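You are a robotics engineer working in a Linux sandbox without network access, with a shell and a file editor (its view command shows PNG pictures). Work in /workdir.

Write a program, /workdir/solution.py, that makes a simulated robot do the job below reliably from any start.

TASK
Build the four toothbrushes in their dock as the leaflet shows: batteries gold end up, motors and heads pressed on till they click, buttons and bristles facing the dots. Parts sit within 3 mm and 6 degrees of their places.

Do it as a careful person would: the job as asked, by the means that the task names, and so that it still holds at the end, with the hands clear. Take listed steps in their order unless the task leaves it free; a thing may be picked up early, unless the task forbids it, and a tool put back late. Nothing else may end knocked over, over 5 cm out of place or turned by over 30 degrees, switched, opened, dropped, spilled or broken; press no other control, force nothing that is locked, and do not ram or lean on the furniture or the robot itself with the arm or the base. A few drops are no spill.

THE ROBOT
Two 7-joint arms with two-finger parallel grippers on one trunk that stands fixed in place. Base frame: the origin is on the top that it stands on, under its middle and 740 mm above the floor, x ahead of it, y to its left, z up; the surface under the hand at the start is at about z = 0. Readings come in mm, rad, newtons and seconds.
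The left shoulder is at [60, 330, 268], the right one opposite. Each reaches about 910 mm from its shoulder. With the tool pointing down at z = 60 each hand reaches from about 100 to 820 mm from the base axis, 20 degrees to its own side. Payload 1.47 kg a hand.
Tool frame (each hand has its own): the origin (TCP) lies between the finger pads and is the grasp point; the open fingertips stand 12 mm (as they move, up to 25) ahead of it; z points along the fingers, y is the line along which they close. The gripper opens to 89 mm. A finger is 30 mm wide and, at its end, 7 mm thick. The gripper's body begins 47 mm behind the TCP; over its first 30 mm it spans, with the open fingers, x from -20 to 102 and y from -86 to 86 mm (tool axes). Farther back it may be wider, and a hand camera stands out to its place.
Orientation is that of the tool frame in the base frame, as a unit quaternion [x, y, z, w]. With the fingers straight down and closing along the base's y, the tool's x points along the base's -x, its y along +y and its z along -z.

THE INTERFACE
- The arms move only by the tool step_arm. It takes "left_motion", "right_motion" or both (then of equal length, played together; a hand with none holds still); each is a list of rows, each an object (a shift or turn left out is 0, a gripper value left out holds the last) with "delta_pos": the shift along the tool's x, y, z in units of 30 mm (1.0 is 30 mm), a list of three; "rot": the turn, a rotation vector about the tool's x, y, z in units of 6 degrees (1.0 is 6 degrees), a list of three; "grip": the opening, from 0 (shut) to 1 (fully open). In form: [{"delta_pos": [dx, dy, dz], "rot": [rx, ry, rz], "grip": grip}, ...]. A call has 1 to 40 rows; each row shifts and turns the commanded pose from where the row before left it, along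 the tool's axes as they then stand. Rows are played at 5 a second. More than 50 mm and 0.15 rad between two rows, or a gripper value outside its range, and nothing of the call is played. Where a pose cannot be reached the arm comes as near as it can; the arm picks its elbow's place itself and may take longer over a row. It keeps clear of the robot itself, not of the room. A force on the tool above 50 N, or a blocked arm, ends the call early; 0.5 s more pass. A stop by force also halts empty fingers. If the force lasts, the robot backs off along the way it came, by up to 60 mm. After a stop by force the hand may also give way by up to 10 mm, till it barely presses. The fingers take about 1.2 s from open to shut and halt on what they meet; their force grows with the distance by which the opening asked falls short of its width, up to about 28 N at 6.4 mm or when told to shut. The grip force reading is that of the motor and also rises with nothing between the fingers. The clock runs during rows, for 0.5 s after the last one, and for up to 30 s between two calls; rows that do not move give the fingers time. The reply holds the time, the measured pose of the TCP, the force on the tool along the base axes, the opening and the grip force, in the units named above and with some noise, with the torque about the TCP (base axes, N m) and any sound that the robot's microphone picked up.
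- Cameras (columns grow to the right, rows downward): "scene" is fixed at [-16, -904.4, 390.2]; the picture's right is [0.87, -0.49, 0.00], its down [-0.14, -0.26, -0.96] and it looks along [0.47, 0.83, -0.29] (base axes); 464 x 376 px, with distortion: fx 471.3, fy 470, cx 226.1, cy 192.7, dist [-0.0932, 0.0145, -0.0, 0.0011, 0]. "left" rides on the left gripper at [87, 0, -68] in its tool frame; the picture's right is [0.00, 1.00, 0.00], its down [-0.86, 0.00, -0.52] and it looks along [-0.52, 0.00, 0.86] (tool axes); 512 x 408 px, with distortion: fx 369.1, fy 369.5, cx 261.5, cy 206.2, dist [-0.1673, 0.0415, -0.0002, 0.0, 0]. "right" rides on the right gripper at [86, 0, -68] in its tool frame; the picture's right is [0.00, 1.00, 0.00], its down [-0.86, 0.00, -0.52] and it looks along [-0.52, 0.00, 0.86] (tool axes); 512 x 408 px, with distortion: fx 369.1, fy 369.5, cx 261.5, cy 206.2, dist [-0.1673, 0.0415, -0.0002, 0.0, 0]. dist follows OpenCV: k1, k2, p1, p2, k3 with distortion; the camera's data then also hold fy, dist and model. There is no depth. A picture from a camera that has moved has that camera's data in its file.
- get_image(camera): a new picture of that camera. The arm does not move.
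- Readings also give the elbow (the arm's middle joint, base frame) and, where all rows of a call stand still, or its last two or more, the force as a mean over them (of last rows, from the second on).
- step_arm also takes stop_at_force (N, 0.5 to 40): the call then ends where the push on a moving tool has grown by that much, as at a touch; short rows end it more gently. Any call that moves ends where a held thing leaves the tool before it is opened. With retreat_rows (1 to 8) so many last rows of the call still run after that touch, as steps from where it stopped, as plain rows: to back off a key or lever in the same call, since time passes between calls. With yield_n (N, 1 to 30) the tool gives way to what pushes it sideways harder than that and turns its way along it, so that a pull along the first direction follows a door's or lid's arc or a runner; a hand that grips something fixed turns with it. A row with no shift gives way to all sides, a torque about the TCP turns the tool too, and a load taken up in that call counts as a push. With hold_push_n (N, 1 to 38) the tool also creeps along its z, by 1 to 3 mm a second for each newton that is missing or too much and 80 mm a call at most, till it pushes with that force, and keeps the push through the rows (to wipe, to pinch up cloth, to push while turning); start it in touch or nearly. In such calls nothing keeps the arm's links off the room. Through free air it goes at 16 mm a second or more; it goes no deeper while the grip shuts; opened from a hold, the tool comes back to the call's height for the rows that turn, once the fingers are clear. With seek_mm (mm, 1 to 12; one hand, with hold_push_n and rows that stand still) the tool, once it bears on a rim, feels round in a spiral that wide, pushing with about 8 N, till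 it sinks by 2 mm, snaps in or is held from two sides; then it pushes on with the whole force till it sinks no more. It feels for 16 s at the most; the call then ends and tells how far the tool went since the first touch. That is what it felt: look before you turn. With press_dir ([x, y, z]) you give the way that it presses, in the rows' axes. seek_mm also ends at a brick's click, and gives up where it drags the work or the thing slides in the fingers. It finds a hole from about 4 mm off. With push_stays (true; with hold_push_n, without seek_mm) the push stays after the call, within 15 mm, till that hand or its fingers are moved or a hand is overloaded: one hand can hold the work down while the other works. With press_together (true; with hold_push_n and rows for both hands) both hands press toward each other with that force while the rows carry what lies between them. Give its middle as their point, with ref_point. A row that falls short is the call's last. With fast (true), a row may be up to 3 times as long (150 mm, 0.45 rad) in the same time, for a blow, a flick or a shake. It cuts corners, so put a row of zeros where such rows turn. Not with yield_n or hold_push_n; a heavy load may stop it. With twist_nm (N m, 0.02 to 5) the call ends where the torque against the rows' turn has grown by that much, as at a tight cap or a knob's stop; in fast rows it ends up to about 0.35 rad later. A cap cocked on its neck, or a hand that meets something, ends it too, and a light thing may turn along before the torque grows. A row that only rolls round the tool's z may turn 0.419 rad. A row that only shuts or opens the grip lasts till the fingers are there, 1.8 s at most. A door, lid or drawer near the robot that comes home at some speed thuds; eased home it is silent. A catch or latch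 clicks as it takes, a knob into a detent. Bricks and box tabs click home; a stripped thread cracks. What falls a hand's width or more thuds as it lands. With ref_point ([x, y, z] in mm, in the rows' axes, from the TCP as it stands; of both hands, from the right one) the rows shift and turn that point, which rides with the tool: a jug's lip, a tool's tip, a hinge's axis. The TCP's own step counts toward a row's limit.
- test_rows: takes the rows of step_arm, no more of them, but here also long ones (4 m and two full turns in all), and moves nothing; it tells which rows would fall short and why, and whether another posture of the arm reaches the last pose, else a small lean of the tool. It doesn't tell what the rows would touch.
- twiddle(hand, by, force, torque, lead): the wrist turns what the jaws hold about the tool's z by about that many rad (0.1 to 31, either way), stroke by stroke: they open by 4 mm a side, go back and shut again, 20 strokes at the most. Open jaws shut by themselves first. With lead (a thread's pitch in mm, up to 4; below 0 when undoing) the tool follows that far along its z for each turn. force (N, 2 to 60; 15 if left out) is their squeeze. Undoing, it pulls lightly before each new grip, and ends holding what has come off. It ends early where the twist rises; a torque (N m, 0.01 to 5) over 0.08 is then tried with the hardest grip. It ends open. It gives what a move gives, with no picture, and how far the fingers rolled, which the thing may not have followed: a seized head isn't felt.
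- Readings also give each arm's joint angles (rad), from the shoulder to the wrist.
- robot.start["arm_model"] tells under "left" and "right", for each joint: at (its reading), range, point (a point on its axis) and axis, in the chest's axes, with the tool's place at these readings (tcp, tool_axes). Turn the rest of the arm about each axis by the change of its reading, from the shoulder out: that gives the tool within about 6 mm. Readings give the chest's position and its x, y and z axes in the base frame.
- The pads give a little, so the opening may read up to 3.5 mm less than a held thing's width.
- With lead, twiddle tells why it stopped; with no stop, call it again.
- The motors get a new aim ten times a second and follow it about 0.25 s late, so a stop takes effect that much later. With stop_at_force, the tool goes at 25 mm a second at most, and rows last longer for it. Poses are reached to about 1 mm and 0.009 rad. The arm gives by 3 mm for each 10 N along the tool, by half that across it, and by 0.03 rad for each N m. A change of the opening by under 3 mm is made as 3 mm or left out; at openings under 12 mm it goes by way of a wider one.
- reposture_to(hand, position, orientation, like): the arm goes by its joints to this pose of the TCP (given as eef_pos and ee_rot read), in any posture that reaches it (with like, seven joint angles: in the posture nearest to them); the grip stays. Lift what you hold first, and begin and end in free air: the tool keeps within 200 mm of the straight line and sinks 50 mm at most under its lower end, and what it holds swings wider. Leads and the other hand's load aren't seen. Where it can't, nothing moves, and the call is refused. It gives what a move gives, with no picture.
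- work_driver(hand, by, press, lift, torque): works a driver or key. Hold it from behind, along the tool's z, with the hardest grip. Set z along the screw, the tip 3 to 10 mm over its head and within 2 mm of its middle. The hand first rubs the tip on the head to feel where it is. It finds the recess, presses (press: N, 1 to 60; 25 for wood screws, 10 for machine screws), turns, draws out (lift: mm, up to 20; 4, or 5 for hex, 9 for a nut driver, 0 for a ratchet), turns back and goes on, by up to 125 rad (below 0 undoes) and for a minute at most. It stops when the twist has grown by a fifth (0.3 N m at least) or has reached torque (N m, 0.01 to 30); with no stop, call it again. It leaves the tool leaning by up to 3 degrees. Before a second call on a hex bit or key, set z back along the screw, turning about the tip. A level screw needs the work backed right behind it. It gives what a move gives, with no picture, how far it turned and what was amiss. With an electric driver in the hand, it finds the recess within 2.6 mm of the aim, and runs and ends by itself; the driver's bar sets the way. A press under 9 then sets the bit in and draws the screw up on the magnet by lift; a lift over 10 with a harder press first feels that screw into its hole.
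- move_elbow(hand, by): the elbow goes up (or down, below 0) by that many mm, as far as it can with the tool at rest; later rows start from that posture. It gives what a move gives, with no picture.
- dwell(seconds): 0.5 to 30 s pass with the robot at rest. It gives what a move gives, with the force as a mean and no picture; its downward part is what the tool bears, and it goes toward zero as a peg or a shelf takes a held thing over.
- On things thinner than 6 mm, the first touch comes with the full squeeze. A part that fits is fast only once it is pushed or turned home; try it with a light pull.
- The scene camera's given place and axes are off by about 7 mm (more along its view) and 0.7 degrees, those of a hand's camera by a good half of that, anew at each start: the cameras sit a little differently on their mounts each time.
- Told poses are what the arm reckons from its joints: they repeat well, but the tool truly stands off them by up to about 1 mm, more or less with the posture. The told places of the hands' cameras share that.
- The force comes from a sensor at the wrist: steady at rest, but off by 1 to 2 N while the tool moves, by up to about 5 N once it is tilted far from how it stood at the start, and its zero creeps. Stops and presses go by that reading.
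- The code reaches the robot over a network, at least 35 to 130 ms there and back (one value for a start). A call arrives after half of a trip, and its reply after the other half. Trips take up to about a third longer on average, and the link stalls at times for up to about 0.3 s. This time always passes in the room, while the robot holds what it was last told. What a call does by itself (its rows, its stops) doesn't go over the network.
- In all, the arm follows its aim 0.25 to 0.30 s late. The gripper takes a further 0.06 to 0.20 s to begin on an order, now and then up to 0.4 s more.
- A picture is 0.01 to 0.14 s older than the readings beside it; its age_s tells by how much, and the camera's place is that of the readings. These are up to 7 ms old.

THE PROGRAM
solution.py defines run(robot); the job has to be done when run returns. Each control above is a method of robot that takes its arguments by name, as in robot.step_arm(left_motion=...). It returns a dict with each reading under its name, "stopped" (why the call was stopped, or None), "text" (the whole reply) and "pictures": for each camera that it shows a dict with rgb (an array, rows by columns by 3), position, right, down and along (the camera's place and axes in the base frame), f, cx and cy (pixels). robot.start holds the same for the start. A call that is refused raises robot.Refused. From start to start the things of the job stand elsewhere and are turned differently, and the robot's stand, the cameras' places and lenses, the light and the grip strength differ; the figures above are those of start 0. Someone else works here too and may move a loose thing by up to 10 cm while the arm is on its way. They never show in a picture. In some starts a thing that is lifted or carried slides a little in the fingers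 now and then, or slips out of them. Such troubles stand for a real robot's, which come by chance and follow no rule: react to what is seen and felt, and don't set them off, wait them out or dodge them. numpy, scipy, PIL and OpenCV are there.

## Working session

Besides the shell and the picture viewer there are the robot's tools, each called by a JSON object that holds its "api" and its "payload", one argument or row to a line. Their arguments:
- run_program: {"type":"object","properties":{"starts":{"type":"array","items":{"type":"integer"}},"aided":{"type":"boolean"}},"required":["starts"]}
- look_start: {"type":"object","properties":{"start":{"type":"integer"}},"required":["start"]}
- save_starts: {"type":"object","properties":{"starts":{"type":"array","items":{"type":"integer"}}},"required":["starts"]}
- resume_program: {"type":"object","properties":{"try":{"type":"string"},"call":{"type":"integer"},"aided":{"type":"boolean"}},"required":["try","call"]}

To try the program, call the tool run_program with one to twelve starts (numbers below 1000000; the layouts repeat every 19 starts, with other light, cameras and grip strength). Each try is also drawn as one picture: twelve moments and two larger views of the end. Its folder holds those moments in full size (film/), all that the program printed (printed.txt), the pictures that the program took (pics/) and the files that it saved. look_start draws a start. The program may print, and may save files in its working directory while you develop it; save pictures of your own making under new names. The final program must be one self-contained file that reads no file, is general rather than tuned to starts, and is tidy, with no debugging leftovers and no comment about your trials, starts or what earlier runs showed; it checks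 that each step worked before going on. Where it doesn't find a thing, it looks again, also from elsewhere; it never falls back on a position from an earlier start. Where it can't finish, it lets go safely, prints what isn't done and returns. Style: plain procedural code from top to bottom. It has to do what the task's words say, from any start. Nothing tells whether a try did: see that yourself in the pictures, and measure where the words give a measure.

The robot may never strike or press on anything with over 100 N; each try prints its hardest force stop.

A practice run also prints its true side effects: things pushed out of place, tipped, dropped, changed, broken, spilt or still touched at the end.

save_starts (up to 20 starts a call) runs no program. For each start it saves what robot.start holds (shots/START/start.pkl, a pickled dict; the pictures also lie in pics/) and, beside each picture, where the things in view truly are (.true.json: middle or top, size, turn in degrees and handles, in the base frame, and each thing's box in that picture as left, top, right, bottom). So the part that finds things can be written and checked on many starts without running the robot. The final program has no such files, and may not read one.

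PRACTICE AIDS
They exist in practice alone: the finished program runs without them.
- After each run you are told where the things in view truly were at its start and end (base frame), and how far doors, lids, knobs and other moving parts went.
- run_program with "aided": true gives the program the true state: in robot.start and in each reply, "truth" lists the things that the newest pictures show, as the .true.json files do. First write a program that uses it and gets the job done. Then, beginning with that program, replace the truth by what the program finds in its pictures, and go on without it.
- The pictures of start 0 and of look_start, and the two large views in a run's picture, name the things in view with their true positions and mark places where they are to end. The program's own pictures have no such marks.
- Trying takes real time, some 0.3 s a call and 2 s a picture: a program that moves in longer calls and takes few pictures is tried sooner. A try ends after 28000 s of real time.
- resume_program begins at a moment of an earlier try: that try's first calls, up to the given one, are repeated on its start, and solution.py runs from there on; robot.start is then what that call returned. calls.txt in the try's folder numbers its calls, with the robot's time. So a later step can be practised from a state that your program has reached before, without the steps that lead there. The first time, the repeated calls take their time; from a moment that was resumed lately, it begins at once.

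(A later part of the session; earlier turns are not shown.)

{"api": "run_program", "payload": {
  "starts": [100,105,113,103,107,110,112,97],
  "aided": true
}}

```text
start 100: the program ran to its end; ended at 2127 s after 1552 calls; force stops 0; side effects: none; picture: runs/034_start100/film.png
truly, at the start (base frame, mm): blue brush handle middle [336.0, 349.0, 51.0], turned -144.0 degrees; toothbrush battery middle [191.0, -66.0, 37.0], turned -88.0 degrees; pink brush handle middle [412.0, 28.0, 51.0], turned 6.0 degrees; toothbrush battery middle [203.0, 226.0, 37.0], turned -171.0 degrees; green name ring middle [273.0, -350.0, 17.0], turned 96.0 degrees; orange brush handle middle [508.0, 307.0, 12.0], turned -107.0 degrees; toothbrush battery middle [263.0, 250.0, 37.0], turned 114.0 degrees; purple name ring middle [148.0, -106.0, 10.0], turned -92.0 degrees; teal brush handle middle [326.0, 432.0, 51.0], turned -26.0 degrees; toothbrush battery middle [267.0, 396.0, 37.0], turned -90.0 degrees; red name ring middle [184.0, -148.0, 17.0], turned -18.0 degrees; blue brush motor middle [444.0, -52.0, 24.0], turned 169.0 degrees; blue brush head middle [310.0, -294.0, 50.0], turned -90.0 degrees; pink brush motor middle [353.0, -287.0, 24.0], turned -166.0 degrees; pink brush head middle [310.0, -170.0, 50.0], turned -90.0 degrees; orange brush motor middle [391.0, -133.0, 24.0], turned 104.0 degrees
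truly, at the end (base frame, mm): blue brush handle middle [280.0, 111.0, 59.0], turned -145.0 degrees; toothbrush battery middle [280.0, 50.0, 87.0], turned -88.0 degrees; pink brush handle middle [280.0, 50.0, 59.0], turned 0.0 degrees; toothbrush battery middle [280.0, -10.0, 87.0], turned -167.0 degrees; green name ring middle [280.0, 50.0, 149.0], turned 83.0 degrees; orange brush handle middle [280.0, -10.0, 59.0], turned -74.0 degrees; purple name ring middle [281.0, -10.0, 149.0], turned 94.0 degrees; teal brush handle middle [280.0, -69.0, 59.0], turned -28.0 degrees; toothbrush battery middle [280.0, -69.0, 87.0], turned -90.0 degrees; red name ring middle [280.0, -70.0, 149.0], turned -17.0 degrees; blue brush motor middle [280.0, 111.0, 135.0], turned -90.0 degrees; blue brush head middle [278.0, 111.0, 192.0], turned -89.0 degrees; pink brush motor middle [280.0, 50.0, 135.0], turned -90.0 degrees; pink brush head middle [278.0, 50.0, 192.0], turned -90.0 degrees; orange brush motor middle [280.0, -10.0, 135.0], turned -89.0 degrees; orange brush head middle [278.0, -10.0, 192.0], turned -89.0 degrees
All four toothbrushes are built.

start 105: the program ran to its end; ended at 2022 s after 1510 calls; force stops 0; side effects: none; picture: runs/034_start105/film.png
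truly, at the start (base frame, mm): blue brush handle middle [458.0, 249.0, 51.0], turned 89.0 degrees; toothbrush battery middle [254.0, 94.0, 37.0], turned 150.0 degrees; yellow name ring middle [227.0, -412.0, 17.0], turned 170.0 degrees; pink brush handle middle [501.0, 86.0, 35.0], turned 40.0 degrees; toothbrush battery middle [266.0, 132.0, 37.0], turned -139.0 degrees; green name ring middle [131.0, -395.0, 5.0], turned 50.0 degrees; orange brush handle middle [289.0, 191.0, 51.0], turned 135.0 degrees; toothbrush battery middle [190.0, 98.0, 37.0], turned -74.0 degrees; purple name ring middle [40.0, -157.0, 5.0], turned -26.0 degrees; teal brush handle middle [330.0, 327.0, 51.0], turned -169.0 degrees; toothbrush battery middle [184.0, 136.0, 37.0], turned -64.0 degrees; red name ring middle [220.0, -527.0, 5.0], turned 112.0 degrees; blue brush motor middle [466.0, -182.0, 25.0], turned -53.0 degrees; blue brush head middle [310.0, -394.0, 50.0], turned -90.0 degrees; pink brush motor middle [367.0, -422.0, 25.0], turned -90.0 degrees; pink brush head middle [310.0, -270.0, 50.0], turned -90.0 degrees
truly, at the end (base frame, mm): teal brush handle middle [281.0, -169.0, 59.0], turned -169.0 degrees; red name ring middle [280.0, -170.0, 149.0], turned 19.0 degrees; teal brush motor middle [281.0, -169.0, 135.0], turned -88.0 degrees; teal brush head middle [278.0, -169.0, 192.0], turned -90.0 degrees
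Setback: the blue motor slipped out of the fingers
Setback: the orange head slipped out of the fingers
All four toothbrushes are built.

start 113: the program ran to its end; ended at 3851 s after 2574 calls; force stops 0; side effects: none; picture: runs/034_start113/film.png
truly, at the start (base frame, mm): blue brush handle middle [297.0, 353.0, 51.0], turned -24.0 degrees; toothbrush battery middle [247.0, 216.0, 37.0], turned -32.0 degrees; yellow name ring middle [259.0, -390.0, 17.0], turned -118.0 degrees; pink brush handle middle [377.0, 44.0, 51.0], turned -73.0 degrees; toothbrush battery middle [128.0, 207.0, 7.0], turned -89.0 degrees; green name ring middle [81.0, -256.0, 5.0], turned 146.0 degrees; orange brush handle middle [388.0, 492.0, 12.0], turned 176.0 degrees; toothbrush battery middle [126.0, 257.0, 7.0], turned 88.0 degrees; purple name ring middle [258.0, -222.0, 17.0], turned -94.0 degrees; teal brush handle middle [409.0, 250.0, 51.0], turned 104.0 degrees; toothbrush battery middle [267.0, 396.0, 37.0], turned -90.0 degrees; red name ring middle [42.0, -121.0, 5.0], turned -88.0 degrees; blue brush motor middle [495.0, -213.0, 13.0], turned 15.0 degrees; blue brush head middle [310.0, -294.0, 50.0], turned -90.0 degrees; pink brush motor middle [456.0, -360.0, 24.0], turned 168.0 degrees; pink brush head middle [310.0, -170.0, 50.0], turned -90.0 degrees
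truly, at the end (base frame, mm): blue brush handle middle [280.0, 110.0, 59.0], turned -165.0 degrees; yellow name ring middle [280.0, 110.0, 149.0], turned -121.0 degrees; pink brush handle middle [279.0, 51.0, 59.0], turned -73.0 degrees; green name ring middle [279.0, 51.0, 149.0], turned 72.0 degrees; orange brush handle middle [280.0, -10.0, 59.0], turned 65.0 degrees; purple name ring middle [280.0, -10.0, 149.0], turned -89.0 degrees; teal brush handle middle [279.0, -69.0, 59.0], turned 104.0 degrees; red name ring middle [279.0, -70.0, 149.0], turned -83.0 degrees; blue brush motor middle [280.0, 110.0, 135.0], turned -91.0 degrees; blue brush head middle [277.0, 110.0, 192.0], turned -91.0 degrees; pink brush motor middle [279.0, 51.0, 135.0], turned -91.0 degrees; pink brush head middle [277.0, 51.0, 192.0], turned -90.0 degrees; orange brush motor middle [280.0, -10.0, 135.0], turned -90.0 degrees; orange brush head middle [277.0, -10.0, 192.0], turned -91.0 degrees; teal brush motor middle [279.0, -69.0, 135.0], turned -91.0 degrees; teal brush head middle [277.0, -70.0, 192.0], turned -91.0 degrees
Setback: the blue handle slipped out of the fingers
Setback: the orange handle was not found
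Setback: the orange handle slipped out of the fingers
Setback: the gold battery is not where it was
Setback: the pink motor does not sit in its place
All four toothbrushes are built.

start 103: the program ran to its end; ended at 3030 s after 2117 calls; force stops 0; side effects: none; picture: runs/034_start103/film.png
truly, at the start (base frame, mm): blue brush handle middle [345.0, 382.0, 51.0], turned -7.0 degrees; toothbrush battery middle [179.0, 185.0, 7.0], turned 90.0 degrees; pink brush handle middle [497.0, -32.0, 51.0], turned 138.0 degrees; toothbrush battery middle [237.0, 182.0, 37.0], turned -146.0 degrees; green name ring middle [266.0, -320.0, 17.0], turned -100.0 degrees; orange brush handle middle [472.0, 344.0, 51.0], turned 146.0 degrees; toothbrush battery middle [297.0, 165.0, 37.0], turned -103.0 degrees; teal brush handle middle [559.0, 244.0, 12.0], turned -98.0 degrees; toothbrush battery middle [317.0, 346.0, 37.0], turned -90.0 degrees; blue brush motor middle [496.0, -228.0, 24.0], turned -169.0 degrees; blue brush head middle [360.0, -344.0, 50.0], turned -90.0 degrees; pink brush motor middle [407.0, -281.0, 24.0], turned 64.0 degrees; pink brush head middle [360.0, -220.0, 50.0], turned -90.0 degrees; orange brush motor middle [563.0, -320.0, 12.0], turned -33.0 degrees; orange brush head middle [360.0, -406.0, 50.0], turned -90.0 degrees; teal brush motor middle [407.0, -351.0, 24.0], turned 147.0 degrees
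truly, at the end (base frame, mm): blue brush handle middle [331.0, 61.0, 59.0], turned -8.0 degrees; yellow name ring middle [331.0, 61.0, 149.0], turned -156.0 degrees; pink brush handle middle [331.0, 1.0, 59.0], turned 138.0 degrees; green name ring middle [331.0, 0.0, 149.0], turned -25.0 degrees; orange brush handle middle [330.0, -60.0, 59.0], turned 144.0 degrees; purple name ring middle [330.0, -60.0, 149.0], turned -90.0 degrees; teal brush handle middle [330.0, -120.0, 59.0], turned -117.0 degrees; red name ring middle [330.0, -120.0, 149.0], turned 174.0 degrees; blue brush motor middle [331.0, 61.0, 135.0], turned -90.0 degrees; blue brush head middle [329.0, 61.0, 192.0], turned -91.0 degrees; pink brush motor middle [331.0, 1.0, 135.0], turned -90.0 degrees; pink brush head middle [329.0, 1.0, 192.0], turned -92.0 degrees; orange brush motor middle [330.0, -60.0, 135.0], turned -89.0 degrees; orange brush head middle [328.0, -60.0, 192.0], turned -90.0 degrees; teal brush motor middle [330.0, -120.0, 135.0], turned -90.0 degrees; teal brush head middle [328.0, -120.0, 192.0], turned -93.0 degrees
Setback: the gold battery slipped out of the fingers
Setback: the fingers missed the gold battery
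Setback: the fingers missed the gold battery
Setback: the purple ring slipped out of the fingers
Setback: the purple ring slipped out of the fingers
All four toothbrushes are built.

start 107: the program ran to its end; ended at 1931 s after 1456 calls; force stops 0; side effects: none; picture: runs/034_start107/film.png
truly, at the start (base frame, mm): blue brush handle middle [475.0, 300.0, 51.0], turned -169.0 degrees; toothbrush battery middle [289.0, 278.0, 37.0], turned 102.0 degrees; yellow name ring middle [208.0, -211.0, 17.0], turned -38.0 degrees; pink brush handle middle [362.0, 242.0, 51.0], turned -94.0 degrees; toothbrush battery middle [210.0, 281.0, 37.0], turned -134.0 degrees; green name ring middle [143.0, -236.0, 5.0], turned -52.0 degrees; orange brush handle middle [469.0, 350.0, 51.0], turned 35.0 degrees; toothbrush battery middle [313.0, 407.0, 37.0], turned -113.0 degrees; purple name ring middle [306.0, -159.0, 17.0], turned 125.0 degrees; teal brush handle middle [325.0, 485.0, 51.0], turned 71.0 degrees; toothbrush battery middle [236.0, 248.0, 37.0], turned -31.0 degrees; red name ring middle [229.0, -126.0, 17.0], turned 50.0 degrees; blue brush motor middle [484.0, -162.0, 25.0], turned -12.0 degrees; blue brush head middle [360.0, -244.0, 50.0], turned -90.0 degrees; pink brush motor middle [402.0, -267.0, 25.0], turned 110.0 degrees; pink brush head middle [360.0, -120.0, 50.0], turned -90.0 degrees
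truly, at the end (base frame, mm): blue brush handle middle [330.0, 161.0, 59.0], turned -124.0 degrees; yellow name ring middle [329.0, 160.0, 149.0], turned -90.0 degrees; pink brush handle middle [330.0, 100.0, 59.0], turned -94.0 degrees; toothbrush battery middle [329.0, -19.0, 87.0], turned -145.0 degrees; green name ring middle [330.0, 100.0, 149.0], turned 24.0 degrees; orange brush handle middle [329.0, 41.0, 59.0], turned 36.0 degrees; purple name ring middle [330.0, 40.0, 149.0], turned 126.0 degrees; teal brush handle middle [330.0, -19.0, 59.0], turned 72.0 degrees; red name ring middle [330.0, -20.0, 149.0], turned 47.0 degrees; blue brush motor middle [330.0, 161.0, 135.0], turned -89.0 degrees; blue brush head middle [328.0, 161.0, 192.0], turned -90.0 degrees; pink brush motor middle [330.0, 100.0, 135.0], turned -89.0 degrees; pink brush head middle [328.0, 100.0, 192.0], turned -90.0 degrees; orange brush motor middle [329.0, 41.0, 135.0], turned -91.0 degrees; orange brush head middle [327.0, 40.0, 192.0], turned -89.0 degrees; teal brush motor middle [330.0, -19.0, 135.0], turned -89.0 degrees
All four toothbrushes are built.

start 110: the program ran to its end; ended at 2005 s after 1491 calls; force stops 0; side effects: none; picture: runs/034_start110/film.png
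truly, at the start (base frame, mm): blue brush handle middle [455.0, 315.0, 51.0], turned -139.0 degrees; toothbrush battery middle [261.0, 177.0, 37.0], turned 157.0 degrees; pink brush handle middle [494.0, -24.0, 51.0], turned -18.0 degrees; toothbrush battery middle [291.0, 143.0, 37.0], turned 141.0 degrees; orange brush handle middle [426.0, 215.0, 51.0], turned -129.0 degrees; toothbrush battery middle [175.0, 175.0, 7.0], turned -91.0 degrees; teal brush handle middle [362.0, 265.0, 51.0], turned 87.0 degrees; toothbrush battery middle [311.0, 386.0, 37.0], turned -132.0 degrees; blue brush motor middle [573.0, -232.0, 12.0], turned -155.0 degrees; blue brush head middle [360.0, -344.0, 50.0], turned -90.0 degrees; pink brush motor middle [459.0, -428.0, 25.0], turned 93.0 degrees; pink brush head middle [360.0, -220.0, 50.0], turned -90.0 degrees; orange brush motor middle [499.0, -99.0, 25.0], turned 127.0 degrees; orange brush head middle [360.0, -406.0, 50.0], turned -90.0 degrees; teal brush motor middle [427.0, -341.0, 25.0], turned -86.0 degrees; teal brush head middle [360.0, -282.0, 50.0], turned -90.0 degrees
truly, at the end (base frame, mm): blue brush handle middle [330.0, 61.0, 59.0], turned -141.0 degrees; toothbrush battery middle [331.0, -120.0, 87.0], turned 155.0 degrees; pink brush handle middle [330.0, 0.0, 59.0], turned -20.0 degrees; toothbrush battery middle [330.0, -59.0, 87.0], turned 148.0 degrees; orange brush handle middle [330.0, -60.0, 59.0], turned -131.0 degrees; teal brush handle middle [331.0, -119.0, 59.0], turned 86.0 degrees; toothbrush battery middle [330.0, 0.0, 87.0], turned -130.0 degrees; blue brush motor middle [330.0, 61.0, 135.0], turned -89.0 degrees; blue brush head middle [328.0, 61.0, 192.0], turned -91.0 degrees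; pink brush motor middle [330.0, 0.0, 135.0], turned -90.0 degrees; pink brush head middle [328.0, 0.0, 192.0], turned -90.0 degrees; orange brush motor middle [330.0, -60.0, 135.0], turned -89.0 degrees; orange brush head middle [328.0, -60.0, 192.0], turned -90.0 degrees; teal brush motor middle [331.0, -119.0, 135.0], turned -90.0 degrees; teal brush head middle [328.0, -119.0, 192.0], turned -90.0 degrees
All four toothbrushes are built.

start 112: the program ran to its end; ended at 2625 s after 1984 calls; force stops 0; side effects: none; picture: runs/034_start112/film.png
truly, at the start (base frame, mm): blue brush handle middle [371.0, 229.0, 51.0], turned 141.0 degrees; toothbrush battery middle [175.0, -97.0, 7.0], turned 90.0 degrees; yellow name ring middle [250.0, -322.0, 17.0], turned 127.0 degrees; pink brush handle middle [495.0, 118.0, 51.0], turned 60.0 degrees; toothbrush battery middle [298.0, 160.0, 37.0], turned 143.0 degrees; green name ring middle [212.0, -420.0, 17.0], turned -90.0 degrees; orange brush handle middle [500.0, 227.0, 51.0], turned 141.0 degrees; toothbrush battery middle [317.0, 284.0, 37.0], turned -90.0 degrees; purple name ring middle [230.0, -279.0, 17.0], turned -172.0 degrees; teal brush handle middle [435.0, 378.0, 51.0], turned 128.0 degrees; red name ring middle [249.0, -103.0, 17.0], turned 143.0 degrees; blue brush motor middle [459.0, -157.0, 24.0], turned 87.0 degrees; blue brush head middle [360.0, -344.0, 50.0], turned -90.0 degrees; pink brush motor middle [408.0, -437.0, 24.0], turned 28.0 degrees; pink brush head middle [360.0, -220.0, 50.0], turned -90.0 degrees; orange brush motor middle [470.0, -93.0, 24.0], turned 101.0 degrees
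truly, at the end (base frame, mm): blue brush handle middle [330.0, 61.0, 59.0], turned 147.0 degrees; yellow name ring middle [329.0, 60.0, 149.0], turned 157.0 degrees; pink brush handle middle [330.0, 0.0, 59.0], turned 58.0 degrees; green name ring middle [330.0, 0.0, 149.0], turned -1.0 degrees; orange brush handle middle [330.0, -60.0, 59.0], turned 141.0 degrees; purple name ring middle [330.0, -59.0, 149.0], turned -180.0 degrees; teal brush handle middle [330.0, -120.0, 59.0], turned -52.0 degrees; red name ring middle [330.0, -120.0, 149.0], turned 135.0 degrees; blue brush motor middle [330.0, 61.0, 135.0], turned -90.0 degrees; blue brush head middle [328.0, 60.0, 192.0], turned -88.0 degrees; pink brush motor middle [330.0, 0.0, 135.0], turned -90.0 degrees; pink brush head middle [328.0, 0.0, 192.0], turned -88.0 degrees; orange brush motor middle [330.0, -60.0, 135.0], turned -89.0 degrees; orange brush head middle [383.0, -119.0, 18.0], turned -172.0 degrees; teal brush motor middle [330.0, -120.0, 135.0], turned -90.0 degrees; teal brush head middle [328.0, -120.0, 192.0], turned -88.0 degrees
Setback: the teal handle slipped out of the fingers
Setback: the teal handle would not go in
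Setback: the blue motor does not sit in its place
Setback: the orange head slipped out of the fingers
Setback: there is no way to grip the orange head
Setback: there is no way to grip the orange head
Setback: there is no way to grip the orange head
Setback: there is no way to grip the orange head
Setback: there is no way to grip the orange head
Setback: there is no way to grip the orange head
Not done: orange head of brush 3

start 97: the program ran to its end; ended at 1991 s after 1426 calls; force stops 0; side effects: none; picture: runs/034_start97/film.png
truly, at the start (base frame, mm): blue brush handle middle [404.0, 281.0, 51.0], turned 5.0 degrees; toothbrush battery middle [169.0, 136.0, 37.0], turned -137.0 degrees; yellow name ring middle [272.0, -470.0, 17.0], turned 178.0 degrees; pink brush handle middle [405.0, -1.0, 51.0], turned 85.0 degrees; toothbrush battery middle [259.0, 136.0, 37.0], turned -107.0 degrees; green name ring middle [191.0, -370.0, 17.0], turned 95.0 degrees; orange brush handle middle [320.0, 186.0, 51.0], turned 114.0 degrees; toothbrush battery middle [216.0, 111.0, 37.0], turned -13.0 degrees; purple name ring middle [197.0, -222.0, 17.0], turned 86.0 degrees; teal brush handle middle [343.0, 262.0, 51.0], turned -60.0 degrees; toothbrush battery middle [254.0, 321.0, 37.0], turned -15.0 degrees; red name ring middle [186.0, -171.0, 17.0], turned -20.0 degrees; blue brush motor middle [439.0, -283.0, 24.0], turned 130.0 degrees; blue brush head middle [310.0, -394.0, 50.0], turned -90.0 degrees; pink brush motor middle [420.0, -577.0, 13.0], turned 61.0 degrees; pink brush head middle [310.0, -270.0, 50.0], turned -90.0 degrees
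truly, at the end (base frame, mm): blue brush handle middle [280.0, 11.0, 59.0], turned 9.0 degrees; toothbrush battery middle [281.0, -169.0, 87.0], turned -138.0 degrees; yellow name ring middle [280.0, 11.0, 149.0], turned 179.0 degrees; pink brush handle middle [280.0, -49.0, 59.0], turned 85.0 degrees; green name ring middle [280.0, -49.0, 149.0], turned -9.0 degrees; orange brush handle middle [279.0, -110.0, 59.0], turned 103.0 degrees; toothbrush battery middle [280.0, -49.0, 87.0], turned -9.0 degrees; purple name ring middle [279.0, -110.0, 149.0], turned 27.0 degrees; teal brush handle middle [281.0, -169.0, 59.0], turned -61.0 degrees; toothbrush battery middle [279.0, -109.0, 87.0], turned -18.0 degrees; red name ring middle [280.0, -169.0, 149.0], turned 26.0 degrees; blue brush motor middle [280.0, 11.0, 135.0], turned -89.0 degrees; blue brush head middle [278.0, 11.0, 192.0], turned -90.0 degrees; pink brush motor middle [280.0, -49.0, 135.0], turned -88.0 degrees; pink brush head middle [278.0, -49.0, 192.0], turned -91.0 degrees; orange brush motor middle [279.0, -110.0, 135.0], turned -89.0 degrees
All four toothbrushes are built.
```

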